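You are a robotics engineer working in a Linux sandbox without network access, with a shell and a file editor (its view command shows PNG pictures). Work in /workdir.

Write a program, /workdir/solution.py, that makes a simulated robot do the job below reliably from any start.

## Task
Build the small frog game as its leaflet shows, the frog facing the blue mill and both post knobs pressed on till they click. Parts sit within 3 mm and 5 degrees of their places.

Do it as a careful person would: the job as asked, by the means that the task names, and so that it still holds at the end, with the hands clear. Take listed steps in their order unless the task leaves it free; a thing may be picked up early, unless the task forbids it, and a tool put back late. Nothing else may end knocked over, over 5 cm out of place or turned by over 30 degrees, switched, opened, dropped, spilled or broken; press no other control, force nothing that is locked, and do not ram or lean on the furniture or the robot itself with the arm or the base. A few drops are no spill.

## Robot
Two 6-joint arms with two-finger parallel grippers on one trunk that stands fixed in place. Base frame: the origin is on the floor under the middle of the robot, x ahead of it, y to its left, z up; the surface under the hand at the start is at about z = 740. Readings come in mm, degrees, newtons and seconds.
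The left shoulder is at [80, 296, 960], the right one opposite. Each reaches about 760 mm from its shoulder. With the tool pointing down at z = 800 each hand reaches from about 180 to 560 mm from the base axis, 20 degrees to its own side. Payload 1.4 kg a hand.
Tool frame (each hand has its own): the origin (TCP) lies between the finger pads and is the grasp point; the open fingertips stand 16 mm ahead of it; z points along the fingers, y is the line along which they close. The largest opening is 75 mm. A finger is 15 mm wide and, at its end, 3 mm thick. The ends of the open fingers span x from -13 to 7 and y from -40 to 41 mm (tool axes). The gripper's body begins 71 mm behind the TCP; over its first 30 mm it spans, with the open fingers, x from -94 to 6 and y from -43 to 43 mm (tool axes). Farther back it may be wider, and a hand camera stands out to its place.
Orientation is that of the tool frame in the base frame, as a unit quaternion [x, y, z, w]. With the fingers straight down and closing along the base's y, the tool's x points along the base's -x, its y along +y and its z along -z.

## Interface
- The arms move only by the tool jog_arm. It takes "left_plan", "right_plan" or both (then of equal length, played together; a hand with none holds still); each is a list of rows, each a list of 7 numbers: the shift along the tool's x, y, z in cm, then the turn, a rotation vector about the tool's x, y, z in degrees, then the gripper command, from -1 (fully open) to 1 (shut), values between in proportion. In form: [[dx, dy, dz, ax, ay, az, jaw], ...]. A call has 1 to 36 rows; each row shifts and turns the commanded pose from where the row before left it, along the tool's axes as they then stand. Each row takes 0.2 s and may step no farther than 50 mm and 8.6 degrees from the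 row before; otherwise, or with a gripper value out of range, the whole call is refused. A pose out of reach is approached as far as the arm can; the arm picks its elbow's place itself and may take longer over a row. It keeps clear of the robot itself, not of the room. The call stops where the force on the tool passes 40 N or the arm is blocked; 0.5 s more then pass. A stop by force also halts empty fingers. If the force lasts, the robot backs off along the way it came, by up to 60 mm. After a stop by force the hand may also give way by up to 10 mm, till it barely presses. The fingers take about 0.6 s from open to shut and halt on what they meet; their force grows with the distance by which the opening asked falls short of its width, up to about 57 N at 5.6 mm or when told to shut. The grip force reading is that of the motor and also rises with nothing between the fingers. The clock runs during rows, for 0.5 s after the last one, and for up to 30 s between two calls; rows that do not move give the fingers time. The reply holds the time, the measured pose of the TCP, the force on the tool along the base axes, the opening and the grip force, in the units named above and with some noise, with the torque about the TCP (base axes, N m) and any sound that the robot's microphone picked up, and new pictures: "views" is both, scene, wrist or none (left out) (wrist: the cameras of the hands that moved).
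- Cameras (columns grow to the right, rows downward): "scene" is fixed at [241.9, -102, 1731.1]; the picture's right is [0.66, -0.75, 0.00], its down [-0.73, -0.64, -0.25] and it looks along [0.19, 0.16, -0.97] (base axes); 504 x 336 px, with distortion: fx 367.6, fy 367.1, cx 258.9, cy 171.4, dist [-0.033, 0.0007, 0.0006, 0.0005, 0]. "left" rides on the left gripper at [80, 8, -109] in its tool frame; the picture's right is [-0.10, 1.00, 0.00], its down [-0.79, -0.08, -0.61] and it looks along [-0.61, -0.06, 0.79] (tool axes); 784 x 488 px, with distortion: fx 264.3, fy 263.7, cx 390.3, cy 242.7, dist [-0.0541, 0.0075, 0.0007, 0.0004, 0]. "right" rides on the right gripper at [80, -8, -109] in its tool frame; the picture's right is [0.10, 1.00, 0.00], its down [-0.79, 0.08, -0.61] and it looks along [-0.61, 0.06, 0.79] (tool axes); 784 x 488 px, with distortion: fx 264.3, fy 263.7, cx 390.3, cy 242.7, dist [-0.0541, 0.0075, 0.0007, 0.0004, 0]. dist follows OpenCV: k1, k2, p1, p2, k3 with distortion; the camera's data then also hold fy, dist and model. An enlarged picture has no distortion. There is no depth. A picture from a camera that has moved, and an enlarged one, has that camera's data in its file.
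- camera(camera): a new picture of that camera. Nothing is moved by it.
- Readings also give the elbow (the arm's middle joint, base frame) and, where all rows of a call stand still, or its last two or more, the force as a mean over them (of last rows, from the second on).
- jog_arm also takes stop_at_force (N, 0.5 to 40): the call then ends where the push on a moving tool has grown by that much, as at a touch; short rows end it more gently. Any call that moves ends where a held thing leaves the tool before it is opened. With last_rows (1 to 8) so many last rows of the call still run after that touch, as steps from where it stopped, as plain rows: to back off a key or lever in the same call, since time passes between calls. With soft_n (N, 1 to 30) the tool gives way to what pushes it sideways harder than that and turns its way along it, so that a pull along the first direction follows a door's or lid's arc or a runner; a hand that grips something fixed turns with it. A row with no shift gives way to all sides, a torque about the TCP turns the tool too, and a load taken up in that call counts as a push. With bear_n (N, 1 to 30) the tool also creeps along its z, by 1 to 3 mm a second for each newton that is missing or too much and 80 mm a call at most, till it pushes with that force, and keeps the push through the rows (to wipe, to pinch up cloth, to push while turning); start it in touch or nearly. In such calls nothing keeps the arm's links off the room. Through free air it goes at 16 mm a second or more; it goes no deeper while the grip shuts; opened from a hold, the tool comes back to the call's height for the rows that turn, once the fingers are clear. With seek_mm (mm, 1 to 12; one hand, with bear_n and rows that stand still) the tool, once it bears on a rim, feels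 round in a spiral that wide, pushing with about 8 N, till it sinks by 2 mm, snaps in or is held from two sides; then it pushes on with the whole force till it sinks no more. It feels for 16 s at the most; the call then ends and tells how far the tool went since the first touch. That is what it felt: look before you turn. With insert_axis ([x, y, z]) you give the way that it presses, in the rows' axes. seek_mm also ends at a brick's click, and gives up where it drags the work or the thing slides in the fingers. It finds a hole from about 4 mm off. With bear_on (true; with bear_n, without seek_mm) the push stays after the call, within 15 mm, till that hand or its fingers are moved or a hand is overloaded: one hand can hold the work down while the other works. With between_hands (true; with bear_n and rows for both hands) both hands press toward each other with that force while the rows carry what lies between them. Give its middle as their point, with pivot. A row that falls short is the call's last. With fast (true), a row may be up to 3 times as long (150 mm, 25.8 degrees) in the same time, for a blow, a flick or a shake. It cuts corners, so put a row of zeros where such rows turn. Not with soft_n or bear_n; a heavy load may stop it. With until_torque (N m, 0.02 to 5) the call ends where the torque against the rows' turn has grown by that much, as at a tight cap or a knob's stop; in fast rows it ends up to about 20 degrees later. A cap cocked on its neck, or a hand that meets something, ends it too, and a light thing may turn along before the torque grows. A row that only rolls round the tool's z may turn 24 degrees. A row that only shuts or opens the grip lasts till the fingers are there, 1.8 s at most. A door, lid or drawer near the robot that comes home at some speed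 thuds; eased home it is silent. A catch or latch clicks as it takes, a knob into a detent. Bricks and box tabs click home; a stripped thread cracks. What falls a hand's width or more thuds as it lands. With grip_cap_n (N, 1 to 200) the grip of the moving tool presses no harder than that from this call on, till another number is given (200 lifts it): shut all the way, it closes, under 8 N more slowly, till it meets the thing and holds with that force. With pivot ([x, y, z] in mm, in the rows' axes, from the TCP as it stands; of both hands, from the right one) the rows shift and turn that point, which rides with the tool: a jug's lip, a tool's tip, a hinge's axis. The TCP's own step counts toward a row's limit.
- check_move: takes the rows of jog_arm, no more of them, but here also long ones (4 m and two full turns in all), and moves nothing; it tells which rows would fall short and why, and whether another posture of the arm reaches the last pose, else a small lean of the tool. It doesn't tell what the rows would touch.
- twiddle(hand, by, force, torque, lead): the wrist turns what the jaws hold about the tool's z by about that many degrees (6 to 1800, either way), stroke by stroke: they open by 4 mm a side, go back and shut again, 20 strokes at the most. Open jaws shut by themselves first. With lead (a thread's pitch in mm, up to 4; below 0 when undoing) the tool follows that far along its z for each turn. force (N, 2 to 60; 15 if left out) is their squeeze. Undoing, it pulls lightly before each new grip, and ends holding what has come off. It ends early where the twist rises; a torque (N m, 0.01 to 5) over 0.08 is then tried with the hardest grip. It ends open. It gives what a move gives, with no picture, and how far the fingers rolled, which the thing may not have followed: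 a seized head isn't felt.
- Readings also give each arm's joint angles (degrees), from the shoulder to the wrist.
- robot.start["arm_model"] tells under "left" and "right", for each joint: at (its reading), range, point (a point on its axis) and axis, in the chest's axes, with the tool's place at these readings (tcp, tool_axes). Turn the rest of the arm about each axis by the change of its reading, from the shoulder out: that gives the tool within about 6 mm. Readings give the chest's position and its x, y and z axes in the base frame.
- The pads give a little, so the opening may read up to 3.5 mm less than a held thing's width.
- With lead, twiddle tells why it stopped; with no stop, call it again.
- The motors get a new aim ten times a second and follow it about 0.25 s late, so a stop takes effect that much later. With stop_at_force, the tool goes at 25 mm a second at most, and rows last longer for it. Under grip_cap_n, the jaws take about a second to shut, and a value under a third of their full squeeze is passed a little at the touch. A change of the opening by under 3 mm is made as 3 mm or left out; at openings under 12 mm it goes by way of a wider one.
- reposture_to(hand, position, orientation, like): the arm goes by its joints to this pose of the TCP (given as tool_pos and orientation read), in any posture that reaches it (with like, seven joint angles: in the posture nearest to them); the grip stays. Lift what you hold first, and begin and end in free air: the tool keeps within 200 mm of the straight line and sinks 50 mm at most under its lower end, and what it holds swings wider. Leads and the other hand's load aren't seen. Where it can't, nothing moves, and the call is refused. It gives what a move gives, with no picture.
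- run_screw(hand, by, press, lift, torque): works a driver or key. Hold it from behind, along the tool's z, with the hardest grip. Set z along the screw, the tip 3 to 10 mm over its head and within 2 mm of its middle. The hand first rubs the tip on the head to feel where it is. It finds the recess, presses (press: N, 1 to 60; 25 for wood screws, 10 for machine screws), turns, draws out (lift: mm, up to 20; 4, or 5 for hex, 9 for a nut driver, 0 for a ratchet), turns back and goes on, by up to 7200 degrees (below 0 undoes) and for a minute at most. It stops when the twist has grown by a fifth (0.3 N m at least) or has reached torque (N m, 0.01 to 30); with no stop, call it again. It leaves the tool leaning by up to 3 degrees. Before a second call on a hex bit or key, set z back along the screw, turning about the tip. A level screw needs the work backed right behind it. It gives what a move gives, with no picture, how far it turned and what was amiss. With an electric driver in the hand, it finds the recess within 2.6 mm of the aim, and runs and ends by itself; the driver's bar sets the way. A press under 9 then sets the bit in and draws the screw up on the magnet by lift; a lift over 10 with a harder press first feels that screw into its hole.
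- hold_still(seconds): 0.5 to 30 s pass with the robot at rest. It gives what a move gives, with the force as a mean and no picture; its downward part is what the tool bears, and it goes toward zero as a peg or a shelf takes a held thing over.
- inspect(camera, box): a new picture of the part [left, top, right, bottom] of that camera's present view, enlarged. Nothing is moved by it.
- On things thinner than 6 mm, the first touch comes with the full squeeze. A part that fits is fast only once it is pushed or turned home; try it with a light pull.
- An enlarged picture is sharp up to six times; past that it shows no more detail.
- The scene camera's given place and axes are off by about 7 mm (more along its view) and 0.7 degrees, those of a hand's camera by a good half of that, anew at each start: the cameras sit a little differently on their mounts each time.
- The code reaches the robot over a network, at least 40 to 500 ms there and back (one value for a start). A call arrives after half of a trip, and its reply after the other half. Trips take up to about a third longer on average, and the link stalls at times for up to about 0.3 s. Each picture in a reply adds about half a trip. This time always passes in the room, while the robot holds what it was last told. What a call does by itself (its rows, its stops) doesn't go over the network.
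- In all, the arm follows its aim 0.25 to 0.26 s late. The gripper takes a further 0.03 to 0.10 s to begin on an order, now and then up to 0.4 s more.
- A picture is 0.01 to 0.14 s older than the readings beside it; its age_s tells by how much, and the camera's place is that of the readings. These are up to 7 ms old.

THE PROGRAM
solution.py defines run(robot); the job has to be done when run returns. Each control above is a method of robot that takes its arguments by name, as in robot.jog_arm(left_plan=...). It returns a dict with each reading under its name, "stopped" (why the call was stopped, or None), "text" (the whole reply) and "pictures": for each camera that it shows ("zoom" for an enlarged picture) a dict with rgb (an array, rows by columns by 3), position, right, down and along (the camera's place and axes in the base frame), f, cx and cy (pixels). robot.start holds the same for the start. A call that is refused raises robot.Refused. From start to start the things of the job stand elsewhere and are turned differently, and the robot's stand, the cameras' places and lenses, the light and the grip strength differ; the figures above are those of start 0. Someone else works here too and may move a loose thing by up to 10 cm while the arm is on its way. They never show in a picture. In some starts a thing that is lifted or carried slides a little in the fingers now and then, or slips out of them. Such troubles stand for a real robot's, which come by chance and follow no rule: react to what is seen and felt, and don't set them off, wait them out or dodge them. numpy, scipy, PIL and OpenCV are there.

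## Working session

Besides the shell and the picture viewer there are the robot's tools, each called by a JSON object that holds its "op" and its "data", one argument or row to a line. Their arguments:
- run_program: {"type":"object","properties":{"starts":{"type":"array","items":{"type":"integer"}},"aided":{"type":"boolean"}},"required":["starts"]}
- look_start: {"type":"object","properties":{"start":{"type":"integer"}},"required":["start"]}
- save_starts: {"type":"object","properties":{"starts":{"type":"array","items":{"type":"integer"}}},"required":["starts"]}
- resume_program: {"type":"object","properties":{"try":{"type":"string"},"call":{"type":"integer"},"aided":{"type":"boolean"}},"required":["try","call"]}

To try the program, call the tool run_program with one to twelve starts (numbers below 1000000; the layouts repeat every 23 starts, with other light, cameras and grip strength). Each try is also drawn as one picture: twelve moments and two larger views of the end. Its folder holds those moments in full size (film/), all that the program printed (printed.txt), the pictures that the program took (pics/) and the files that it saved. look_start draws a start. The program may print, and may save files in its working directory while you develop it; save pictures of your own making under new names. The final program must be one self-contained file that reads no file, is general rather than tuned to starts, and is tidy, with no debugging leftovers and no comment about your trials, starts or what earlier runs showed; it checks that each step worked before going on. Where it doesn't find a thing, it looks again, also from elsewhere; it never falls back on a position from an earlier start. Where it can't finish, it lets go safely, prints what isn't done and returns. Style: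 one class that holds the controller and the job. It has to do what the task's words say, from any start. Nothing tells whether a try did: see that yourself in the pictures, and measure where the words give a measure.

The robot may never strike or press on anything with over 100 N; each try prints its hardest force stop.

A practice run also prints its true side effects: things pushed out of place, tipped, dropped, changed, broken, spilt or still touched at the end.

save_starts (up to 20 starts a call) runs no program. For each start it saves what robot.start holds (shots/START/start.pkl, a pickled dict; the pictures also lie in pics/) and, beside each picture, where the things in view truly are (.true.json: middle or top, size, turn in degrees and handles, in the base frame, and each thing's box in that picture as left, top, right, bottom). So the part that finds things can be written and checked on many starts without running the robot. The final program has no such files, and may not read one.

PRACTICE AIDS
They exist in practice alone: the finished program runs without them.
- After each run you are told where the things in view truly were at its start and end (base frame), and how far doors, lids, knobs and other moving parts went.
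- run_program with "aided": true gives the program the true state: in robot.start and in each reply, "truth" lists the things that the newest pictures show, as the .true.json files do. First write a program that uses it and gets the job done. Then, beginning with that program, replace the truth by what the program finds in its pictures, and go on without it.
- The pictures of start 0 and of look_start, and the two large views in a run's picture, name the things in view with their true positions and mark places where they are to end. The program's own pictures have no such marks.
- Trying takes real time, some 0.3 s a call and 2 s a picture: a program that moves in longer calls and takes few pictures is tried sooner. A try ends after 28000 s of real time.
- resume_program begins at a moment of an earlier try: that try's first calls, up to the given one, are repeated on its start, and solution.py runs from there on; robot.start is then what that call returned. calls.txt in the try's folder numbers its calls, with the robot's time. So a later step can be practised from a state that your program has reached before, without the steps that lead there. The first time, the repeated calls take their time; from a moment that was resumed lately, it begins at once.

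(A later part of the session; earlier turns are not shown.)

```bash
cd /workdir && cat src/a_math.py src/b_shapes.py src/c_kit.py
```

```text
"""Builds the small frog game in the leaflet's order.

Every part and the game's base are described by a model made of convex pieces. The hand cameras
fit these models to the edges in their pictures, which tells where the hand, the part in it and the
part's seat truly are. Lengths are in mm and angles in degrees; a pose is a 4 x 4 matrix.
"""
import functools
import itertools
from types import SimpleNamespace as Record

import cv2
import numpy as np
from scipy import ndimage
from scipy.linalg import block_diag
from scipy.optimize import least_squares
from scipy.spatial import ConvexHull
from scipy.spatial.transform import Rotation

X, Y, Z = np.eye(3)


# ---------------------------------------------------------------- poses

def turn(vector):
    """Rotation matrix (or a stack of them) of a rotation vector in degrees."""
    return Rotation.from_rotvec(np.array(vector, float), degrees=True).as_matrix()


def turn_of(matrix):
    """Rotation vector in degrees of a rotation matrix or a pose."""
    axes = matrix[..., :3, :3]
    return Rotation.from_matrix(np.array(axes).reshape(-1, 3, 3)).as_rotvec(degrees=True).reshape(axes.shape[:-1])


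def pose(place=(0, 0, 0), axes=np.eye(3)):
    out = np.zeros(np.broadcast_shapes(np.shape(place)[:-1], np.shape(axes)[:-2]) + (4, 4))
    out[..., :3, :3], out[..., :3, 3], out[..., 3, 3] = axes, place, 1
    return out


def spin(vector):
    return pose(axes=turn(vector))


def inverse(m):
    axes = np.swapaxes(m[..., :3, :3], -1, -2)
    return pose(-(axes @ m[..., :3, 3:])[..., 0], axes)


def carry(m, points):
    """The points, given in the frame of a pose (or of each of a stack), in the outer frame."""
    points = np.asarray(points, float)
    if points.ndim == 1:
        return m[..., :3, :3] @ points + m[..., :3, 3]
    return points @ np.swapaxes(m[..., :3, :3], -1, -2) + m[..., None, :3, 3]


def norm(v):
    return np.linalg.norm(v, axis=-1)


def unit(v):
    return v / np.maximum(norm(v), 1e-9)[..., None]


def offset(a, b):
    """Shift and turn that take pose a to pose b, in the outer axes, as six numbers."""
    return np.concatenate([b[..., :3, 3] - a[..., :3, 3],
                           turn_of(b[..., :3, :3] @ np.swapaxes(a[..., :3, :3], -1, -2))], -1)


def moved(m, step):
    """The pose after a shift and a turn about its own origin, both in the outer axes."""
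    step = np.asarray(step, float)
    return pose(m[..., :3, 3] + step[..., :3], turn(step[..., 3:]) @ m[..., :3, :3])


def apart(a, b):
    """Distance and angle between two poses."""
    step = offset(a, b)
    return norm(step[..., :3]), norm(step[..., 3:])


def between(a, b, shares):
    return moved(a, np.asarray(shares)[..., None] * offset(a, b))


def raised(m, height):
    return pose(height * Z) @ m



def heading(m):
    """The angle of the pose's x axis about the vertical."""
    return np.degrees(np.arctan2(m[1, 0], m[0, 0]))

# ---------------------------------------------------------------- shapes

GREEN, RED, YELLOW, BLUE, CREAM, WOOD, DARK, PLAIN = range(8)


def convex(points, colour, fillet=0.0):
    """The convex hull of the points as a piece: its face planes and the edges between them."""
    points = np.array(points, float)
    hull = ConvexHull(points)
    _, first, face = np.unique(hull.equations.round(4) + 0.0, axis=0, return_index=True, return_inverse=True)
    face, planes = face.ravel(), hull.equations[first]
    edges = np.array([(*sorted(np.delete(hull.simplices[i], k)), face[i], face[j])
                      for i, beside in enumerate(hull.neighbors) for k, j in enumerate(beside) if face[i] < face[j]])
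    return Record(points=points, planes=planes, colour=colour, fillet=fillet, oval=None, ends=points[edges[:, :2]],
                  sides=planes[edges[:, 2:], :3], triangles=points[hull.simplices])


def block(xs, ys, zs, colour, fillet=0.0, frame=np.eye(4)):
    return convex(carry(frame, list(itertools.product(xs, ys, zs))), colour, fillet)


def prism(outline, axis, ends, colour, fillet=0.0):
    """A convex outline drawn out along one axis."""
    return convex([np.insert(np.array(p, float), axis, end) for p in outline for end in ends], colour, fillet)


def ring(radius, count):
    angles = np.arange(count) * 2 * np.pi / count
    return radius * np.c_[np.cos(angles), np.sin(angles)]


def lathe(profile, axis, middle, colour, count=20):
    """A turned piece; the profile lists (radius, height along the axis)."""
    return convex([np.insert(p + middle, axis, height) for radius, height in profile for p in ring(radius, count)], colour)


def oval(middle, radii, colour):
    """An ellipsoid: a coarse hull stands for its body, while its outline is worked out exactly."""
    ball = [(*p, np.sin(a)) for a in np.radians([-60, -30, 0, 30, 60]) for p in ring(np.cos(a), 10)] + [Z, -Z]
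    piece = convex(np.array(ball) * radii + middle, colour)
    piece.oval, piece.ends, piece.sides = (np.array(middle, float), np.array(radii, float)), piece.ends[:0], piece.sides[:0]
    return piece


def loft(sections, colour):
    """Pieces between rectangular sections (z, xs, ys), without the edges at which they join."""
    pieces = [convex([(x, y, z) for z, xs, ys in pair for x in xs for y in ys], colour) for pair in zip(sections, sections[1:])]
    for piece in pieces:
        free = (np.abs(piece.sides[:, :, 2]).max(1) < 0.999) | (piece.ends[:, :, 2] == sections[0][0]).all(1)
        piece.ends, piece.sides = piece.ends[free], piece.sides[free]
    return pieces


def rim(outline, height, colour):
    """The rim of a hole in a top face; the outline runs anticlockwise."""
    a = np.c_[outline, np.full(len(outline), height)]
    b = np.roll(a, -1, 0)
    return Record(ends=np.stack([a, b], 1), sides=np.stack([a * 0 + Z, unit(np.cross(Z, b - a))], 1), colour=colour, fillet=0.0)


def square(x, y, side):
    return np.array([(-1, -1), (1, -1), (1, 1), (-1, 1)]) * side / 2 + (x, y)


def shape(pieces, rims=(), spacing=None):
    """Pieces joined to one model, with their planes and edges stacked for fast use."""
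    drawn = [*pieces, *rims]
    counts = [len(p.ends) for p in drawn]
    corners = np.vstack([p.points for p in pieces])
    low, high = corners.min(0), corners.max(0)
    return Record(pieces=pieces, corners=corners[ConvexHull(corners).vertices], low=low, high=high, middle=(low + high) / 2,
                  radius=norm(corners - (low + high) / 2).max(),
                  ends=np.vstack([p.ends for p in drawn]), sides=np.vstack([p.sides for p in drawn]),
                  colour=np.repeat([p.colour for p in drawn], counts), fillet=np.repeat([p.fillet for p in drawn], counts),
                  hole=np.repeat(np.arange(len(drawn)) >= len(pieces), counts),
                  balls=np.array([(*p.points.mean(0), norm(p.points - p.points.mean(0)).max()) for p in pieces]),
                  field=None, skin=skin_of(pieces, spacing) if spacing else None)


def depth_in(pieces, points):
    """How far the points lie outside the nearest piece, by its planes; below 0 inside."""
    return np.min([(points @ p.planes[:, :3].T + p.planes[:, 3]).max(-1) for p in pieces], 0)


def skin_of(pieces, spacing):
    """Points spread over the pieces' outer surface, about so far apart, with their corners."""
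    points = [p.points for p in pieces]
    for a, b, c in np.vstack([p.triangles for p in pieces]):
        count = int(max(norm(b - a), norm(c - a), norm(c - b)) / spacing * 1.5) + 1
        i, j = np.triu_indices(count + 1)
        points.append(a + np.outer(i / count, b - a) + np.outer((j - i) / count, c - a))
    points = np.vstack(points)
    points = points[depth_in(pieces, points) > -0.01]
    return points[np.unique(np.round(points / spacing + 0.13), axis=0, return_index=True)[1]]


def distance_to(model, points):
    """Distance of points, given in the model's frame, from its surface; below 0 inside."""
    if model.field is None:
        cell, low = max(1.0, model.radius / 75), model.low - 12
        grid = np.moveaxis(np.indices(np.ceil((model.high + 12 - low) / cell).astype(int) + 1, np.float32), 0, -1) * cell + low
        values = np.full(grid.shape[:3], 12.0, np.float32)
        for piece in model.pieces:
            near = tuple(map(slice, ((piece.points.min(0) - model.low) / cell).astype(int),
                             ((piece.points.max(0) + 12 - low) / cell).astype(int) + 2))
            values[near] = np.minimum(values[near], depth_in([piece], grid[near]))
        far = (ndimage.distance_transform_edt(values > cell / 2) - 0.6) * cell
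        model.field = Record(low=low, cell=cell, values=np.where(values > cell, np.maximum(values, far), values))
    field = model.field
    cells = (points - field.low) / field.cell
    inside = np.clip(cells, 0, np.array(field.values.shape) - 1)
    values = ndimage.map_coordinates(field.values, inside.reshape(-1, 3).T, order=1, mode="nearest").reshape(points.shape[:-1])
    return np.where(values > 0, np.maximum(np.hypot(values, norm(cells - inside) * field.cell),
                                           norm(points - np.clip(points, model.low, model.high))), values)


def hidden(model, eye, points):
    """Which of the points the model hides from the eye (all in the model's frame)."""
    rays = points - eye
    ways = unit(rays)
    to_balls = model.balls[:, :3] - eye
    passing = (to_balls ** 2).sum(1) - (ways @ to_balls.T) ** 2 < model.balls[:, 3] ** 2
    out = np.zeros(len(points), bool)
    for piece, near in zip(model.pieces, passing.T):
        which = np.flatnonzero(near & ~out)
        if len(which):
            slope = rays[which] @ piece.planes[:, :3].T
            at = -(piece.planes[:, :3] @ eye + piece.planes[:, 3] + 0.08 + 0.33 * piece.fillet) / (slope + 1e-12)
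            enter, leave = np.where(slope < 0, at, 0).max(1), np.where(slope < 0, 1, at).min(1)
            out[which] = enter < np.minimum(leave, 1)
    return out


def outline(model, eye, spacing):
    """Points on the edges that the model shows to the eye: outer contours, creases and hole rims."""
    facing = (model.sides * unit(eye - model.ends.mean(1))[:, None]).sum(2)
    bend = (model.sides[:, 0] * model.sides[:, 1]).sum(1)
    contour = (facing.max(1) > 0) & (facing.min(1) <= 0) & ~model.hole
    crease = (facing.min(1) > 0.08) & (bend < 0.6) & ~model.hole | model.hole & (facing[:, 0] > 0.15)
    edges = np.flatnonzero(contour | crease)
    spans = model.ends[edges, 1] - model.ends[edges, 0]
    lengths = norm(spans)
    counts = np.diff(np.round(np.r_[0, np.cumsum(lengths)] / spacing)).astype(int)
    k = np.repeat(np.arange(len(edges)), counts)
    shares = (np.arange(len(k)) - np.repeat(np.cumsum(counts) - counts, counts) + 0.5) / counts[k]
    e = edges[k]
    trim = np.minimum(model.fillet[e] / lengths[k], 0.3)
    points = model.ends[e, 0] + spans[k] * (trim + shares * (1 - 2 * trim))[:, None]
    ridge = model.sides[e].sum(1)
    across = unit(np.cross(spans[k], points - eye))
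    across *= np.sign((across * np.where(model.hole[e, None], model.sides[e, 1], ridge)).sum(1) + 1e-9)[:, None]
    points += model.fillet[e, None] * (np.where(contour[e, None], across, unit(ridge)) - ridge / (1 + bend[e, None]))
    found = [(points, across, model.colour[e], np.where(model.hole[e], 2, contour[e]))]
    for piece in model.pieces:
        if piece.oval:
            middle, radii = piece.oval
            toward = (eye - middle) / radii
            far = norm(toward)
            first = unit(np.cross(toward, (0.31, 0.57, 0.76)))
            count = max(6, int(2 * np.pi * radii.mean() / spacing))
            ball = toward / far ** 2 + ring(np.sqrt(max(1 - far ** -2, 0)), count) @ [first, np.cross(toward / far, first)]
            found.append((middle + ball * radii, unit(ball / radii), np.full(count, piece.colour), np.ones(count, int)))
    points, across, colours, kinds = (np.concatenate(column) for column in zip(*found))
    seen = ~hidden(model, eye, points)
    return Record(points=points[seen], across=across[seen], colour=colours[seen], kind=kinds[seen])

# ---------------------------------------------------------------- the kit
# A model stands on z = 0. The base's x runs along its width and its tall posts are at +y.

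TABLE, DECK, RAIL = 740.0, 44.0, 134.0
HALF_TURN = [np.eye(4), spin(180 * Z)]
PEG_HOLES = [(0, 5, 15.2), (0, 75, 11.2)] + [(x, y, 9.2) for x in (-17, 17) for y in (-98, -53)]
ROUND_HOLES = ((0, -50), (-58, 30), (58, 30))
SLOTS = [pose((0, y, 10)) for y in (-38, 0, 38)]


def peg(x, half, top):
    return convex([(x + a * w, b * w, z) for a in (-1, 1) for b in (-1, 1)
                   for w, z in ((half - 1.9, 0), (half, 2), (half, top))], YELLOW)


def slot_wall(middle, side, gap, width, top):
    """Section of one wall of a slot in the base, with its lead-in at the top."""
    return [(middle + side * a, z) for a, z in
            ((gap, DECK), (gap + width, DECK), (gap + width, top), (gap + 2, top), (gap, top - 3))]


def base_shape():
    pieces = [block((-110, 110), (-95, 95), (30, DECK), GREEN, 0.2), block((-110, 110), (-87, 95), (0, 30), RED, 0.5),
              block((-102, 102), (-95, -87), (0, 14), RED, 0.5)]
    rims = [rim(square(0, 30, 15.1), DECK, GREEN)] + [rim(ring(15.1, 24) + hole, DECK, GREEN) for hole in ROUND_HOLES]
    for s in (-1, 1):
        pieces += [block((s * 88, s * 110), (-95, -73), (DECK, DECK + 30), RED, 0.8),
                   block((s * 88, s * 110), (73, 95), (DECK, RAIL), RED, 0.8),
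                   lathe([(4, RAIL), (4, 154), (1.5, 157)], 2, (s * 99, 84), WOOD, 16)]
        for t in (-1, 1):
            pieces += [prism(slot_wall(s * 99, t, 4.5, 5, DECK + 30), 1, (-73, -65), RED),
                       prism(slot_wall(s * 99, t, 4.5, 5, DECK + 30), 1, (65, 73), RED),
                       prism(slot_wall(84, t, 4.5, 5, DECK + 86), 0, (s * 80, s * 88), RED),
                       prism(slot_wall(-50, t, 3, 5, DECK + 29), 0, (s * 19, s * 23), YELLOW)]
        rims += [rim(square(s * x, -50, 9.1), DECK, GREEN) for x in (41, 75)]
    return shape(pieces, rims)


def frog_shape():
    pieces = [peg(0, 7, 16), oval((0, 0.3, 25.3), (21.1, 22.3, 16.3), YELLOW),
              block((-15.8, 15.8), (-33, -11), (20.1, 24.7), YELLOW, 1.5),
              block((-15.9, 15.9), (0, 26.1), (-2.8, 2.8), YELLOW, 1.5, pose((0, -32.3, 44.9), turn(-18.7 * X))),
              block((-12.8, 12.8), (-23.9, -12), (24.5, 37.8), PLAIN, 1.5)]
    for s in (-1, 1):
        pieces += [oval((s * 19, 8, 19.3), (6.6, 14.9, 9), YELLOW), oval((s * 16, -20, 15.1), (5, 7.9, 3.9), YELLOW),
                   oval((s * 10, -16.4, 46.6), (5.4, 5.4, 5.4), YELLOW)]
    return shape(pieces, spacing=3)


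def mill_shape():
    return shape([lathe([(2.2, -27), (2.5, -26.7), (2.5, 26.7), (2.2, 27)], 0, (0, 12.7), PLAIN, 12)]
                 + [block((-17.5, 17.5), (-17, 17), (-1, 1), BLUE, 0.2, pose(12.7 * Z, turn(a * X))) for a in (45, -45)], spacing=3)


def bridge_shape():
    return shape([block((-22.8, 22.8), (-5.6, 5.6), (31.5, 40), YELLOW, 1.3)] + [peg(x, 4, 11.4) for x in (-17, 17)]
                 + [block((x - 5.9, x + 5.9), (-5.9, 5.9), (11.4, 31.5), YELLOW, 0.6) for x in (-17, 17)], spacing=3)


def sun_shape():
    return shape([peg(0, 5, 11.4), block((-9, 9), (-6, 6), (11.4, 15.5), YELLOW, 0.8),
                  lathe([(18.7, -5.1), (20, -3.9), (20, 3.9), (18.7, 5.1)], 1, (0, 32.9), YELLOW, 24)], spacing=3)


def knob_shape():
    return shape([lathe([(10.7, 0), (10.7, 12)], 2, (0, 0), CREAM, 24),
                  lathe([(10.5, 12), (11.5, 15.6), (8.2, 23.1), (2, 26)], 2, (0, 0), CREAM, 24)], spacing=3)


def rail_shape():
    return shape([block((-112, 112), (-12, 12), (0, 13), GREEN, 0.2)],
                 [rim(outline, 13, GREEN) for outline in (square(0, 0, 11), ring(4.6, 16) + (99, 0), ring(4.6, 16) - (99, 0))], 5)


def board_holder_shape():
    return shape([block((-75, 75), (-52.5, 52.5), (0, 10), WOOD, 0.8)]
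                 + [block((x - 7.7, x + 7.7), (y + s * 5, y + s * 11.5), (10, 28), WOOD, 0.5)
                    for x in (-45.3, 45.3) for y in (-38, 0, 38) for s in (-1, 1)])


def peg_holder_shape():
    return shape([block((-30, 30), (-115, 95), (0, 24), WOOD, 0.2), block((-30, 30), (95, 115), (0, 11), WOOD, 0.2)],
                 [rim(square(*hole), 24, WOOD) for hole in PEG_HOLES])


def described(model, colour, same=(np.eye(4),), **more):
    """The model with its main colour, the turns that leave it looking the same, and what else is known of it."""
    vars(model).update(colour_of=colour, same=np.array(same), **more)
    return model


# slices: level cuts, each (colour, z), by which it is searched for.
# seats: the part's poses on the base. lift: how far above its seat it first meets the base.
# pinches: where it may be gripped, each (middle, closing axis, width, what that grip costs).
# rests: turns from upright in which it may be put on the table, each with a cost.
UPRIGHT = 0 * Z
KIT = {
    "base": described(base_shape(), GREEN, slices=((GREEN, DECK - 3), (RED, DECK + 15), (RED, DECK + 65))),
    "board holder": described(board_holder_shape(), WOOD, HALF_TURN),
    "peg holder": described(peg_holder_shape(), WOOD, slices=((DARK, 24),), holes=np.array(PEG_HOLES)[:, :2]),
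    "frog": described(
        frog_shape(), YELLOW, seats=[pose((0, 30, DECK - 11))], lift=11, rests=[(UPRIGHT, 1)],
        pinches=[((0, -23, 41), X, 31.8, 0), ((0, -25, 25), X, 31.8, 0.7), ((0, 8, 20), X, 51.2, 1)]),
    "mill": described(
        mill_shape(), BLUE, [half @ pose(12.7 * Z) @ spin(a * X) @ pose(-12.7 * Z) for half in HALF_TURN for a in (0, 90, 180, 270)],
        seats=[pose((0, -50, DECK + 22.5 - 12.7))], lift=9, rests=[(UPRIGHT, 0)],
        pinches=[((0, 0, 12.7), X, 54, 0), ((0, 0, 24), Y, 25.4, 0.8)]),
    "bridge": described(
        bridge_shape(), YELLOW, HALF_TURN, seats=[pose((x, -50, DECK - 11.4)) for x in (58, -58)], lift=11.4,
        rests=[(UPRIGHT, 2), (90 * X, 0), (180 * X, 0.7), (90 * Y, 1.5)],
        pinches=[((0, 0, 35), Y, 11.5, 0), ((16, 0, 30), Y, 11.5, 0.3), ((0, 0, 30), X, 45.8, 0.2)]),
    "side board": described(
        shape([prism([(-72, 0), (72, 0), (72, 70), (42, 70), (-72, 30)], 1, (-4, 4), RED, 0.2)], spacing=5), RED,
        seats=[pose((x, 0, DECK), turn(90 * Z)) for x in (99, -99)], lift=30, rests=[(UPRIGHT, 1)],
        pinches=[((x, 0, min(45 + 0.35 * x, 58)), Y, 8, abs(x - 10) / 60) for x in (-45, -25, -5, 15, 35, 55)]),
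    "back board": described(
        shape([block((-87, 87), (-4, 4), (0, 89), CREAM, 0.5)], spacing=5), CREAM, HALF_TURN,
        seats=[pose((0, 84, DECK))], lift=90, rests=[(UPRIGHT, 1.5)],
        pinches=[((x, 0, 78), Y, 8, abs(x) / 60) for x in (0, 25, 45, 60, 72)]),
    "rail": described(
        rail_shape(), GREEN, HALF_TURN, slices=((GREEN, 10),), seats=[pose((0, 84, RAIL))], lift=23, rests=[(UPRIGHT, 0)],
        pinches=[((x, 0, 8), Y, 24, abs(x) / 45) for x in (0, 25, 50, 75)]),
    "knob": described(
        knob_shape(), CREAM, [spin(a * Z) for a in range(0, 360, 15)], seats=[pose((x, 84, RAIL + 13)) for x in (99, -99)], lift=10,
        rests=[(UPRIGHT, 0), (90 * X, 9)], pinches=[((0, 0, 14), X, 23, 0)]),
    "sun": described(
        sun_shape(), YELLOW, HALF_TURN, seats=[pose((0, 84, RAIL + 13 - 11.4))], lift=11.4, rests=[(UPRIGHT, 2), (92 * X, 0.3)],
        pinches=[((0, 0, 37), Y, 10.2, 0)] + [((0, 0, 32.9), turn(a * Y) @ X, 40, 0.3 + abs(a) / 50) for a in range(0, 46, 15)]),
}
BOARDS = described(shape([convex(carry(slot, piece.points), piece.colour, piece.fillet) for slot, kind in
                          zip(SLOTS, ("side board", "side board", "back board")) for piece in KIT[kind].pieces]),
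                   RED, slices=((RED, 36), (RED, 60), (CREAM, 92)))
ORDER = ("frog", "mill", "bridge", "bridge", "side board", "side board", "back board", "rail", "knob", "knob", "sun")


# ---------------------------------------------------------------- the gripper, in the tool's frame

WIDEST = 75.1
BACK = pose((0, 0, -28))        # from a grip to where the hand starts its approach
FINGER = ((15.5, (-5, 5.5), (0, 2.3)), (-12, (-26, 6.5), (0, 7)), (-52, (-70, 6.5), (4, 23.5)), (-68, (-94, 6.5), (5, 24)))


def fingers(gap, sections=FINGER):
    return [piece for s in (-1, 1) for piece in loft([(z, xs, s * (gap / 2 + np.array(ys))) for z, xs, ys in sections], DARK)]


@functools.lru_cache(None)
def gripper(gap):
    """What the gripper hides from its camera."""
    return shape(fingers(gap) + [block((-100, 14), (-62, 62), (-66, -170), DARK)])


@functools.lru_cache(None)
def hand_balls(gap):
    """Points on the fingers and balls round the rest of the hand, as rows of x, y, z and radius."""
    near, far = skin_of(fingers(gap, FINGER[:2]), 4.5), skin_of(fingers(gap, FINGER[1:]), 9)
    body = [(x, y, -85, 18) for x in np.linspace(-80, -8, 5) for y in np.linspace(-30, 30, 4)]
    body += [(-44, 0, z, 36) for z in (-115, -140)] + [(-44, 0, -175, 50)]
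    body += [(x, 0, -122, 12) for x in (0, 20, 40, 60)] + [(84, y, -113, 15) for y in (-7, 7)]
    return np.vstack([np.c_[near, np.zeros(len(near))], np.c_[far, np.ones(len(far))], body])


def hand_at(tools, gap, load=None):
    """The balls of the hand, and the points of its load, at these tool poses."""
    balls = hand_balls(round(gap))
    if load is not None:
        balls = np.vstack([balls, np.c_[load, np.zeros(len(load))]])
    points = carry(tools, balls[:, :3])
    return np.concatenate([points, np.broadcast_to(balls[:, 3:], points.shape[:-1] + (1,))], -1)


def opening_for(width):
    return min(width + 15, WIDEST)


def hand_clears(model, tools, gap):
    """The room between the hand and the model at each tool pose, given in the model's frame."""
    balls = hand_at(tools, gap)
    return (distance_to(model, balls[..., :3]) - balls[..., 3]).min(-1)


def joined(*tables):
    """Tables of equal columns, one after the other."""
    return Record(**{key: np.concatenate([vars(table)[key] for table in tables]) for key in vars(tables[0])})


def rows_of(table, which):
    return Record(**{key: column[which] for key, column in vars(table).items()})


@functools.lru_cache(None)
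def grips_of(kind, askew=False):
    """The grips of a part: tool poses in its frame, of those that look the same one each, with widths and costs.

    Grips that are askew do not meet the part's faces squarely; they serve to fetch it from a tight place.
    """
    model, tables = KIT[kind], []
    twists = [(a, 0, b) for a in (-26, -13, 0, 13, 26) for b in (-36, -24, -12, 0, 12, 24, 36) if a or b] if askew else [0 * Z]
    for middle, axis, width, cost in model.pinches:
        poses, costs = [], []
        for angle, flip, (depth, more) in itertools.product(range(0, 360, 8), (1, -1), ((12.5, 0.9), (9, 0.3), (4, 0))):
            along = turn(angle * axis) @ unit(np.cross(axis, np.cross(axis, Z)))
            tool = pose(middle - depth * along, np.c_[np.cross(flip * axis, along), flip * axis, along])
            if not poses or np.abs((model.same @ tool)[:, None] - poses).max((2, 3)).min() > 0.01:
                if hand_clears(model, tool, width + 3) > 0.3:
                    poses.append(tool)
                    costs.append((cost + more, depth))
        costs, depths = np.transpose(costs)
        for twist in twists:
            about = pose(depths[:, None] * Z)
            tools = poses @ about @ spin(twist) @ inverse(about)
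            wide = min(width + norm(twist) // 12 * 6, WIDEST - 9)
            good = np.minimum(hand_clears(model, tools, opening_for(wide)), hand_clears(model, tools @ BACK, opening_for(wide))) > 3
            tables.append(rows_of(Record(pose=tools, width=np.full(len(tools), wide), depth=depths, cost=costs + norm(twist) / 12,
                                         square=np.full(len(tools), not askew)), good))
    return joined(*tables)
```

```bash
cd /workdir && cat src/d_vision.py src/e_arm.py
```

```text
# ---------------------------------------------------------------- pictures

WOBBLE = 2.0        # mm by which views from different postures disagree


def project(view, points):
    """Pixels of points that are given in the camera's frame."""
    xy = points[..., :2] / np.maximum(points[..., 2:], 1.0)
    if view.dist is not None:
        k1, k2, p1, p2 = view.dist[:4]
        x, y = xy[..., :1], xy[..., 1:]
        r2 = np.minimum(x * x + y * y, 5)
        xy = xy * (1 + k1 * r2 + k2 * r2 * r2) + np.concatenate(
            [2 * p1 * x * y + p2 * (r2 + 2 * x * x), p1 * (r2 + 2 * y * y) + 2 * p2 * x * y], -1)
    return xy * view.focal + view.centre


def rays_of(view, pixels):
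    """Directions, in the camera's frame, that the pixels look along."""
    pixels = np.asarray(pixels, float)
    rays = np.concatenate([(pixels - view.centre) / view.focal, np.ones_like(pixels[..., :1])], -1)
    for _ in range(8):
        rays[..., :2] += (pixels - project(view, rays)) / view.focal
    return unit(rays)


def within(view, pixels, margin=0):
    return ((pixels >= margin) & (pixels <= view.size - 1 - margin)).all(-1)


def sample(image, pixels):
    """The image's values at an array (n, m, 2) of pixels."""
    return cv2.remap(image, pixels.astype(np.float32), None, cv2.INTER_LINEAR, borderMode=cv2.BORDER_REPLICATE)


def ramp(value, low, high):
    return np.clip((value - low) / (high - low), 0, 1)


def likeness(rgb):
    """How well each colour of the kit fits each of these values, from 0 to 1, along a new last axis."""
    r, g, b = np.moveaxis(np.log(rgb + 5), -1, 0)
    warm, cold, light = r - g, b - g, rgb.max(-1)
    return np.stack([
        ramp(warm, -0.04, -0.16) * ramp(cold, 0.08, -0.04),
        ramp(warm, 0.42, 0.58) * ramp(cold, -0.58, -0.42),
        ramp(cold, -0.56, -0.78) * ramp(warm, 0.7, 0.52) * ramp(warm, -0.25, -0.1),
        ramp(cold, 0.12, 0.25) * ramp(warm, -0.04, -0.15),
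        ramp(warm, 0.16, 0.11) * ramp(warm, -0.08, -0.03) * ramp(cold, -0.5, -0.38) * ramp(cold, -0.03, -0.1) * ramp(light, 35, 65),
        ramp(warm, 0.1, 0.17) * ramp(warm, 0.5, 0.4) * ramp(cold, -0.72, -0.6) * ramp(cold, -0.12, -0.24),
        ramp(cold, -0.22, -0.12) * ramp(cold, 0.25, 0.15) * ramp(np.abs(warm), 0.2, 0.1) * ramp(light, 130, 90),
        np.full_like(warm, 0.5)], -1)


def make_view(picture, balance=np.ones(3)):
    """The picture with its colours balanced. What is too bright to have a colour is taken for cream."""
    rgb = picture["rgb"].astype(np.float32) * np.float32(balance)
    glare = (ramp(picture["rgb"].max(-1), 235.0, 252.0) * ramp(picture["rgb"].min(-1), 170.0, 200.0))[..., None]
    rgb = np.float32(rgb + glare * (rgb[..., 1:2] * (1.03, 1.0, 0.82) - rgb))
    axes = np.c_[picture["right"], picture["down"], picture["along"]]
    return Record(rgb=cv2.GaussianBlur(rgb, (0, 0), 0.6), size=np.array(rgb.shape[1::-1]), dist=picture.get("dist"),
                  focal=np.array([picture["f"], picture.get("fy", picture["f"])]),
                  centre=np.array([picture["cx"], picture["cy"]]),
                  camera=pose(picture["position"], Rotation.from_matrix(axes).as_matrix()))


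def visible_outline(view, model, at, others, count):
    """About so many outline points of the model, which lies at that pose in the camera's frame."""
    eye = inverse(at)[:3, 3]
    pixel = max(norm(eye - model.middle) - model.radius / 2, 40) / view.focal[0]
    line = outline(model, eye, max(2 * pixel, 16 * model.radius / count))
    line.points, line.across = carry(at, line.points), line.across @ at[:3, :3].T
    keep = (line.points[:, 2] > 25) & within(view, project(view, line.points), 3)
    for other, other_at in others:
        back = inverse(other_at)
        keep[keep] = ~hidden(other, back[:3, 3], carry(back, line.points[keep]))
    return Record(**{key: value[keep] for key, value in vars(line).items()})


def find_edges(view, line, reach):
    """For each outline point, the three best edges of the picture across it, within reach pixels."""
    pixels = project(view, line.points)
    along = project(view, line.points + 0.05 * unit(np.cross(line.points, line.across))) - pixels
    normals = unit(along[:, ::-1] * (1, -1))
    normals *= np.sign((normals * (project(view, line.points + 0.05 * line.across) - pixels)).sum(1))[:, None]
    stride = max(0.5, reach / 16)
    side = int(np.ceil(2.0 / stride))
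    steps = np.arange(-int(reach / stride) - side - 1, int(reach / stride) + side + 2) * stride
    track = pixels[:, None] + steps[None, :, None] * normals[:, None]
    profile = sum(sample(view.rgb, track + k * unit(along)[:, None]) for k in (-1, 0, 1)) / 3
    slope = ndimage.gaussian_filter1d(profile, max(0.7, 0.6 / stride), axis=1, order=1, mode="nearest")
    slope = np.sqrt((slope ** 2).sum(2) + 2 * slope.var(2) * 3)[:, side:-side]
    inner, outer = profile[:, :-2 * side], profile[:, 2 * side:]
    contrast = np.log(outer + 12) - np.log(inner + 12)
    strength = np.sqrt((contrast ** 2).mean(2) + 3 * contrast.var(2))
    rows = np.arange(len(pixels))
    like_in, like_out = likeness(inner)[rows, :, line.colour], likeness(outer)[rows, :, line.colour]
    kind = line.kind[:, None]
    fits = np.where(kind == 1, like_in * (1 - 0.6 * like_out), np.where(
        kind == 2, like_in * (contrast.mean(2) < 0), 0.4 * np.minimum(like_in, like_out)))
    weight = (strength ** 2 / (strength ** 2 + 0.12 ** 2) * (0.04 + fits))[:, 1:-1]
    before, here, after = slope[:, :-2], slope[:, 1:-1], slope[:, 2:]
    weight *= (here > before) & (here >= after) & (here > 0.25 * ndimage.maximum_filter1d(here, 2 * side + 1, axis=1))
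    places = steps[side + 1:-side - 1] + stride * np.clip(0.5 * (after - before) / (2 * here - before - after + 1e-6), -0.5, 0.5)
    best = np.argsort(-weight, 1)[:, :3]
    return Record(pixels=pixels, normals=normals, places=np.take_along_axis(places, best, 1),
                  weights=np.take_along_axis(weight, best, 1))


def match_edges(view, points, edges, origin, spread):
    """Misses (pixels), weights and the misses' slopes with respect to a shift and turn about the origin."""
    pixels = project(view, points)
    misses = edges.places - ((pixels - edges.pixels) * edges.normals).sum(1)[:, None]
    weights = edges.weights / (1 + (misses / spread) ** 2) ** 2
    pick = np.arange(len(points)), weights.argmax(1)
    slopes = np.stack([((project(view, points + 0.01 * axis) - pixels) * edges.normals).sum(1) * 100 for axis in (X, Y, Z)], 1)
    return misses[pick], weights[pick], np.c_[slopes, np.radians(np.cross(points - origin, slopes))]


def fit(model, start, sights, slack, doubt=(30.0, 20.0), count=500, by_last=False):
    """Refines the model's pose on the edges in the sights, each (view, camera's pose, other models and poses).

    slack is how far (mm) the start may be off; doubt is how firmly it is kept (mm and degrees, or a
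    6 x 6 information matrix). Each of several cameras may be a little out of place; by_last takes the
    last one's place for exact. The result tells how well the outline matched.
    """
    size = 6 + 3 * len(sights)
    exact = [(by_last or len(sights) == 1) and norm(camera[:3, 3] - sights[-1][1][:3, 3]) < 0.5 for _, camera, _ in sights]
    prior = np.diag(np.r_[np.ones(6), np.repeat(np.where(exact, 1e-3, WOBBLE), 3)] ** -2.0)
    prior[:6, :6] = np.diag(np.repeat(doubt, 3) ** -2.0) if np.ndim(doubt) == 1 else doubt
    middle = pose(model.middle)
    at, nudges = start @ middle, np.zeros((len(sights), 3))
    finest = min(norm(at[:3, 3] - camera[:3, 3]) / view.focal[0] for view, camera, _ in sights)
    rounds = [slack * 0.45 ** k for k in range(8) if slack * 0.45 ** k > 3 * finest] + [3 * finest]
    for reach in rounds:
        found = []
        for k, (view, camera, others) in enumerate(sights):
            back = inverse(camera)
            here = back @ pose(nudges[k]) @ at
            line = visible_outline(view, model, here @ inverse(middle), [(m, back @ p) for m, p in others],
                                   count if reach == rounds[-1] else count // 2)
            if len(line.points) > 3:
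                pixels = max(3.0, reach * view.focal[0] / norm(here[:3, 3]))
                found.append((k, view, back, carry(inverse(here), line.points), find_edges(view, line, pixels), pixels, line))
        if not found:
            return Record(pose=start, score=0.0, share=0.0, points=0)
        for narrow in (0.6, 0.45, 0.3, 0.22):
            information, pull, matched, total = np.zeros((size, size)), np.zeros(size), 0.0, 0
            for k, view, back, points, edges, pixels, line in found:
                here, spread = back @ pose(nudges[k]) @ at, pixels * narrow
                misses, weights, slopes = match_edges(view, carry(here, points), edges, here[:3, 3], spread)
                slopes = (slopes.reshape(-1, 2, 3) @ back[:3, :3]).reshape(-1, 6)
                slopes = np.c_[slopes, np.kron(np.eye(len(sights))[k], slopes[:, :3])]
                trust = weights / spread ** 2 * min(0.5, 60 / len(points))
                information += slopes.T @ (slopes * trust[:, None])
                pull += slopes.T @ (misses * trust)
                matched += np.minimum(2.5 * weights, 1)[line.kind > 0].sum()
                total += (line.kind > 0).sum()
            step = np.linalg.solve(information + prior, pull + prior @ np.r_[offset(at, start @ middle), -nudges.ravel()])
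            at, nudges = moved(at, step[:6]), nudges + step[6:].reshape(-1, 3)
    return Record(pose=at @ inverse(middle), score=matched, share=matched / max(total, 1), points=total)
# ---------------------------------------------------------------- arms

HANDS = ("left", "right")
SHOULDER = {"left": np.array([60.0, 300.0, 960.0]), "right": np.array([60.0, -300.0, 960.0])}
UPPER, FORE, WRIST, BEND = 264.0, 252.3, 74.0, 13.77
LINKS = np.array([(20, 0, 0), (0, 0, UPPER), (0, 0, FORE), (0, 0, WRIST), (0, 0, 0), (44, 0, 166.3)], float)
AXES = np.array([Z, Y, Y, Y, X, Z])
LOWEST = np.array([-140, -60, 8, BEND - 88, -88, -118])
HIGHEST = np.array([140, 118, 140, BEND + 88, 88, 118])
PLAY = np.array([0.15, 0.04, 0, 0, 0.03, 0.03])


def chain(hand, joints):
    """The frames of the six links, each at its joint, and then of the tool, for any stack of joint angles."""
    frames, end = [], pose(SHOULDER[hand])
    for axis, link, angle in zip(AXES, LINKS, np.moveaxis(np.radians(joints), -1, 0)):
        cross, angle = np.cross(np.eye(3), axis), np.asarray(angle)[..., None, None]
        frames.append(end @ pose(axes=np.eye(3) + np.sin(angle) * cross + (1 - np.cos(angle)) * cross @ cross))
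        end = frames[-1] @ pose(link)
    return frames + [end]


def tool_at(hand, joints):
    return chain(hand, joints)[-1]


def joints_for(hand, tool):
    """Joint angles that give the tool poses; NaN where the arm is too short."""
    x, z = tool[..., :3, 0], tool[..., :3, 2]
    wrist = carry(tool, -LINKS[5]) - SHOULDER[hand]
    swing = np.arctan2(wrist[..., 1], wrist[..., 0])
    out, side = (np.stack([np.cos(a), np.sin(a), 0 * a], -1) for a in (swing, swing + np.pi / 2))
    pitch = np.arctan2((z * out).sum(-1), z[..., 2]) % (2 * np.pi)
    level = np.cos(pitch)[..., None] * out - np.sin(pitch)[..., None] * Z
    r, h = norm(wrist[..., :2]) - LINKS[0, 0] - WRIST * np.sin(pitch), wrist[..., 2] - WRIST * np.cos(pitch)
    cosine = (r * r + h * h - UPPER ** 2 - FORE ** 2) / (2 * UPPER * FORE)
    elbow = np.arccos(np.where(np.abs(cosine) < 1, cosine, np.nan))
    lift = np.arctan2(r, h) - np.arctan2(FORE * np.sin(elbow), UPPER + FORE * np.cos(elbow))
    return np.degrees(np.stack([swing, lift, elbow, pitch - lift - elbow, -np.arcsin(np.clip((z * side).sum(-1), -1, 1)),
                                np.arctan2((x * np.cross(z, level)).sum(-1), (x * level).sum(-1))], -1))


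def leeway(joints):
    """How many degrees the joints are inside their ranges. A nearly straight elbow gains little reach for a degree."""
    return np.nan_to_num(np.minimum((joints - LOWEST) * (1, 1, 0.4, 1, 1, 1), HIGHEST - joints), nan=-99).min(-1)


def flex(hand, joints):
    """By how many degrees the links give under their own weight."""
    frames, torques = chain(hand, joints), np.zeros(np.shape(joints))
    for link, middle, kilograms in ((1, (0, 0, 150), 1.2), (2, (0, 0, 140), 0.9), (3, (0, 0, 50), 0.4), (5, (10, 0, 50), 1.0)):
        for k in range(1, link + 1):
            lever = carry(frames[link], middle) - frames[k][..., :3, 3]
            torques[..., k] += (np.cross(lever, -Z * kilograms * 9.81e-3) * (frames[k][..., :3, :3] @ AXES[k])).sum(-1)
    return torques * (0, 0.05, 0.1, 0.3, 0.8, 0.3)


def footing(hand, errors):
    return moved(pose(SHOULDER[hand]), errors[6:12]) @ pose(-SHOULDER[hand])


def true_tool(hand, errors, joints):
    """Where the tool is at these joint readings. The errors are those of the joints' zeros and of the arm's footing."""
    return footing(hand, errors) @ tool_at(hand, joints + errors[:6] + flex(hand, joints))


def readings_for(hand, errors, tool):
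    """The joint readings at which the tool truly has these poses."""
    joints = joints_for(hand, inverse(footing(hand, errors)) @ tool)
    return joints - errors[:6] - flex(hand, np.nan_to_num(joints))


def ease(hand, errors, tools, lift, least=2.5):
    """What it costs the arm to be at each tool pose, to back off from it and to lift from it; infinite where it cannot.

    Joints near their ends cost more, and so does a leaning tool.
    """
    tools, margins = inverse(footing(hand, errors)) @ tools, np.full(tools.shape[:-2], 99.0)
    for outer, inner in ((pose(lift * Z), np.eye(4)), (np.eye(4), np.eye(4)), (np.eye(4), BACK)):
        good = margins > least
        margins[good] = np.minimum(margins[good], leeway(joints_for(hand, outer @ tools[good] @ inner) - errors[:6]))
    return np.where(margins > least, 2.5 * ramp(margins, 13, 2.5) ** 2 + 1.2 * (1 + tools[..., 2, 2]), np.inf)


def room_between(joints):
    """The room between the two arms, with the joint angles given by hand."""
    left, right = (np.stack([carry(frames[k], point) for k, point in (
        (2, (0, 0, 0)), (2, (0, 0, 85)), (2, (0, 0, 170)), (3, (0, 0, 0)), (4, (0, 0, 0)),
        (6, (-44, 0, -90)), (6, (50, 0, -109)), (6, (-10, 0, -20)))], -2) for frames in (chain(hand, joints[hand]) for hand in HANDS))
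    return norm(left[..., :, None, :] - right[..., None, :, :]).min((-1, -2)) - 130
```

```bash
cd /workdir && cat src/f_find.py
```

```text
# ---------------------------------------------------------------- finding things

TURNS = Rotation.random(12000, random_state=0).as_matrix()


def sheet(view, model, at, grow=0):
    """A mask of the pixels that the model covers; it lies at that pose in the camera's frame."""
    mask = np.zeros(view.rgb.shape[:2], np.uint8)
    for piece in model.pieces:
        points = carry(at, piece.points)
        if points[:, 2].max() > 20:
            pixels = np.clip(project(view, points), -4000, 4000)
            cv2.fillConvexPoly(mask, cv2.convexHull(np.int32(np.round(pixels))), 1)
    return cv2.dilate(mask, np.ones((2 * grow + 1,) * 2, np.uint8))


def grey_balance(view, tool):
    """Gains for the three colours that make the grey fingers look grey and the scene of middling brightness."""
    mask = sheet(view, shape(fingers(WIDEST, FINGER[:3])), inverse(view.camera) @ tool)
    grey = np.median(view.rgb[cv2.erode(mask, np.ones((25, 25), np.uint8)) > 0] + 2, 0)
    return grey[1] / grey * np.clip(95 / np.median(view.rgb[:200, :, 1]), 0.7, 2.2)


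def uncovered(view, covers):
    """A mask of the pixels that neither the hand nor one of these models, each with its pose, covers."""
    mask = view.free.copy()
    for model, at in covers:
        mask[sheet(view, model, inverse(view.camera) @ at, 2) > 0] = 0
    return mask


def table_grid(cell):
    """Points over the part of the table that the arms can reach, as an array (x, y, 3)."""
    return np.stack(np.meshgrid(np.arange(140, 780, cell), np.arange(-540, 540, cell), [TABLE], indexing="ij"), -1)[:, :, 0]


def votes(views, maps, masks, points):
    """The mean of the views' maps at the points, and by how many views each point is seen."""
    total, count = 0.0, 0.0
    for view, values, mask in zip(views, maps, masks):
        inside = carry(inverse(view.camera), points)
        pixels = project(view, inside)
        seen = within(view, pixels, 2) & (inside[..., 2] > 0.45 * norm(inside)) & (norm(inside) < 620)
        seen = seen * sample(mask, pixels)
        total, count = total + seen * sample(values, pixels), count + seen
    return total / np.maximum(count, 1e-6), count


def colour_map(view, colour, scale=1.0):
    """Where the view, of so many pixels to the mm, shows the colour. Cream has to be lighter than what lies round it, holes darker."""
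    values = np.ascontiguousarray(view.like[..., colour])
    light = view.rgb[..., 1] + 5
    if colour == CREAM:
        return values * ramp(light / cv2.morphologyEx(light, cv2.MORPH_OPEN, np.ones((int(22 * scale) * 2 + 1,) * 2)), 1.2, 1.55)
    if colour == DARK:
        return ramp(light / cv2.morphologyEx(light, cv2.MORPH_CLOSE, np.ones((19, 19))), 0.75, 0.4)
    return values


def standing_poses(model, views, covers, count):
    """Upright poses on the table at which the model's level slices, each (colour, z), best match the views."""
    cell = 4.0
    grid = table_grid(cell)
    side = np.arange(-int(model.radius / cell) - 4, int(model.radius / cell) + 5) * cell
    patch = np.stack(np.meshgrid(side, side, [0.0], indexing="ij"), -1)[:, :, 0]
    masks = [uncovered(view, covers) for view in views]
    scores, yaws = 0.0, np.arange(0, 360 // len(model.same), 3)
    for colour, z in model.slices:
        mean, seen = votes(views, [colour_map(view, colour) for view in views], masks, grid + z * Z)
        if colour == DARK:
            depth = norm(patch[:, :, None, :2] - model.holes).min(-1) - 4
        else:
            depth = depth_in([p for p in model.pieces if p.colour == colour], patch + z * Z)
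        inside, beside = ramp(depth, 2, -2), (depth > 5) & (depth < 17)
        stamp = np.float32(inside / inside.sum() - beside / beside.sum())
        middle = (len(side) - 1) / 2
        scores = scores + np.array([
            cv2.filter2D(np.float32((mean - 0.2) * np.minimum(seen / min(len(views), 2), 1)), -1,
                         cv2.warpAffine(stamp, cv2.getRotationMatrix2D((middle, middle), float(yaw), 1), stamp.shape),
                         borderType=cv2.BORDER_CONSTANT) for yaw in yaws])
    peaks = np.argwhere(scores == ndimage.maximum_filter(scores, (9, 7, 7), mode="wrap"))
    peaks = peaks[np.argsort(-scores[tuple(peaks.T)])[:count]]
    return [pose(grid[i, j], turn(yaws[k] * Z)) for k, i, j in peaks]


def colour_spots(views, colour, covers, floor, region):
    """Points a little above the floor's height, in the region of the table's grid, at which the views agree on the colour.

    Each comes with its strength.
    """
    grid = table_grid(4.0) + floor * Z
    maps, masks = [colour_map(view, colour) for view in views], [uncovered(view, covers) for view in views]
    heights, scores = (6, 15, 26, 38), []
    for z in heights:
        mean, seen = votes(views, maps, masks, grid + z * Z)
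        scores.append(ndimage.gaussian_filter(mean * ramp(seen, 0.9, 2) * seen / (seen + 0.5), 1.2) * region(grid))
    best = np.max(scores, 0)
    spots = []
    for i, j in sorted(np.argwhere((best == ndimage.maximum_filter(best, 5)) & (best > 0.2)), key=lambda p: -best[tuple(p)]):
        point = grid[i, j] + heights[np.argmax([score[i, j] for score in scores])] * Z
        if all(norm(point - other) > 34 for other, _ in spots):
            spots.append((point, best[i, j]))
    return spots


def blob_at(sight, colour, point, radius, covers):
    """The patch of the colour that the sight shows within the radius of the point, and which pixels are open to view."""
    view, camera, others = sight
    inside = carry(inverse(camera), point)
    scale = view.focal[0] * norm(inside) / inside[2] ** 2
    middle = np.int32(project(view, inside)).tolist()
    near, far = (cv2.circle(np.zeros(view.rgb.shape[:2], np.uint8), middle, int(r * scale), 1, -1) for r in (radius / 4, radius))
    coarse = np.stack(np.meshgrid(*[np.arange(3.5, size, 8) for size in view.size]), -1)
    points = carry(camera, rays_of(view, coarse.reshape(-1, 2)) * (norm(inside) - 12))
    behind = np.any([hidden(model, carry(inverse(at), camera[:3, 3]), carry(inverse(at), points)) for model, at in others], 0)
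    open_ = np.uint8(uncovered(view, covers)) & (1 - cv2.resize(np.uint8(behind).reshape(coarse.shape[:2]), view.size.tolist()))
    mask = np.uint8(cv2.GaussianBlur(colour_map(view, colour, scale), (0, 0), 0.4 * scale) > 0.45) & far & open_
    _, labels = cv2.connectedComponents(cv2.dilate(mask, np.ones((int(3 * scale) + 1,) * 2)))
    touching = np.bincount(labels[(near & mask) > 0], minlength=2)
    mask &= np.isin(labels, np.flatnonzero(touching > max(0.15 * touching.max(), 12 * scale ** 2)))
    return Record(view=view, camera=camera, mask=mask, open=open_, scale=scale)


def tangent_planes(blob):
    """Planes through the camera that touch the blob where it is open to view: unit normals and offsets."""
    pixels = cv2.convexHull(cv2.findNonZero(blob.mask))[:, 0]
    rays = rays_of(blob.view, pixels) @ blob.camera[:3, :3].T
    middle = unit(rays.mean(0))
    first = unit(np.cross(middle, blob.camera[:3, 1]))
    ways = ring(1, 16) @ [first, np.cross(middle, first)]
    spans = (rays @ ways.T) / (rays @ middle)[:, None]
    free = cv2.erode(blob.open, np.ones((11, 11)), borderValue=0)[tuple(pixels[spans.argmax(0)].T[::-1])] > 0
    normals = unit(ways - spans.max(0)[:, None] * middle)[free]
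    return normals, normals @ blob.camera[:3, 3]


def poses_within(model, blobs, near, turns, count):
    """The poses, among these turns, in which the model best fills the blobs."""
    planes = [tangent_planes(blob) for blob in blobs]
    normals, offsets = (np.concatenate(column) for column in zip(*planes))
    if len(normals) < 5:
        return []
    slopes = np.c_[normals, block_diag(*[normal for normal, _ in planes])]
    coloured = np.vstack([piece.points for piece in model.pieces if piece.colour == model.colour_of])
    size, corners = slopes.shape[1], np.float32(coloured[ConvexHull(coloured).vertices] - model.middle)
    prior = np.diag(np.r_[[0.004] * 3, [WOBBLE ** -2] * (size - 3)])
    wanted = offsets - normals @ near - np.stack([(np.float32(normal @ turns) @ corners.T).max(1) for normal in normals], 1)
    weights = np.ones_like(wanted)
    for _ in range(3):
        shifts = np.linalg.solve((weights @ (slopes[:, :, None] * slopes[:, None]).reshape(-1, size * size)).reshape(-1, size, size)
                                 + prior, ((weights * wanted) @ slopes)[..., None])[..., 0]
        misses = wanted - shifts @ slopes.T
        weights = 1 / (1 + (misses / 2) ** 2)
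    costs = np.log1p((misses / 1.5) ** 2).mean(1)
    best = np.argsort(costs)[:600]
    poses, costs, shifts = pose(near + shifts[best, :3], turns[best]) @ pose(-model.middle), costs[best], shifts[best]
    for k, blob in enumerate(blobs, 1):
        outside = cv2.distanceTransform(blob.open - blob.mask, cv2.DIST_L2, 3) / blob.scale
        points = carry(inverse(blob.camera) @ pose(shifts[:, 3 * k:3 * k + 3]) @ poses, model.skin[::len(model.skin) // 250 + 1])
        costs = costs + 3 * np.log1p(sample(outside, project(blob.view, points)) ** 2).mean(1) / len(blobs)
    chosen = []
    for k in np.argsort(costs):
        if len(chosen) < count and all(apart(poses[k], poses[j] @ model.same)[1].min() > 22 for j in chosen):
            chosen.append(k)
    return list(poses[chosen])


def overlap(model, at, blob):
    """How well the model, at that pose, covers the blob and no more, from 0 to 1."""
    drawn = sheet(blob.view, model, inverse(blob.camera) @ at) & blob.open
    return (drawn & blob.mask).sum() / max((drawn | blob.mask).sum(), 1)


def recognise(model, point, blobs, sights, things):
    """The model's best fit to the blobs at the point, in any attitude; its merit tells how good that is.

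    It should neither sink into the table nor float over it and the things.
    """
    level = np.array([turn(yaw * Z) @ turn(rest) for yaw in range(0, 360, 6) for rest, _ in model.rests])
    resting = poses_within(model, blobs, point, level, 3) + [pose(point - model.middle)]
    starts = poses_within(model, blobs, point, TURNS, 5) + resting + [settled(model, at, 30) for at in resting]
    results = [fit(model, start, sights, 6, count=300) for start in starts]
    for result in results:
        skin = carry(result.pose, model.skin)
        height = skin[:, 2].min() - TABLE
        afloat = min([height] + [distance_to(thing.model, carry(inverse(thing.pose), skin)).min() for thing in things])
        cover = np.mean([overlap(model, result.pose, blob) for blob in blobs])
        result.merit = result.share * (0.3 + cover) / (1 + max(-height - 6, afloat - 6, 0) / 8)
    return max(results, key=lambda result: result.merit)


def shifted_to_match(view, model, at, reach):
    """The pose swung about the camera, by up to reach pixels, so that its outline best parts its colours from the rest."""
    line = visible_outline(view, model, inverse(view.camera) @ at, view.hand, 300)
    keep = (line.kind == 1) & (line.colour != PLAIN)
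    if keep.sum() < 5:
        return at
    pixels, colours = project(view, line.points[keep]), line.colour[keep]
    normals = unit(project(view, line.points[keep] + 0.05 * line.across[keep]) - pixels)
    shifts = np.array(list(itertools.product(np.linspace(-reach, reach, 31), repeat=2)))
    inner, outer = (np.clip(pixels + shifts[:, None] + k * max(1, reach / 30) * normals, 0, view.size - 1).astype(int) for k in (-1.5, 2.5))
    gains = (view.like[inner[..., 1], inner[..., 0], colours] - view.like[outer[..., 1], outer[..., 0], colours]).sum(1)
    before, after = rays_of(view, pixels.mean(0) + [(0, 0), shifts[gains.argmax()]])
    return view.camera @ spin(np.degrees(np.cross(before, after))) @ inverse(view.camera) @ at


def levelled(at):
    """The nearest pose that stands upright on the table."""
    return pose((*at[:2, 3], TABLE), turn(heading(at) * Z))


def settled(model, at, reach=5):
    """The pose, set on the table if the model is within reach of it."""
    height = carry(at, model.corners)[:, 2].min() - TABLE
    return raised(at, -height) if height < reach else at


def bare_table(views, things):
    """A mask, over the table's grid, of the wood that shows between the things and on which nothing unknown stands."""
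    grid = table_grid(4.0)
    covers = [(thing.model, thing.pose) for thing in things]
    wood, seen = votes(views, [ramp(view.like[..., WOOD], 0, 0.3) for view in views], [uncovered(view, covers) for view in views], grid)
    feet = np.vstack([carry(thing.pose, thing.model.corners) for thing in things])
    inside = ((grid[..., :2] > feet[:, :2].min(0)) & (grid[..., :2] < feet[:, :2].max(0))).all(-1)
    return inside & (ndimage.median_filter(np.where(seen < 0.5, 1, wood), 5) > 0.3)
```

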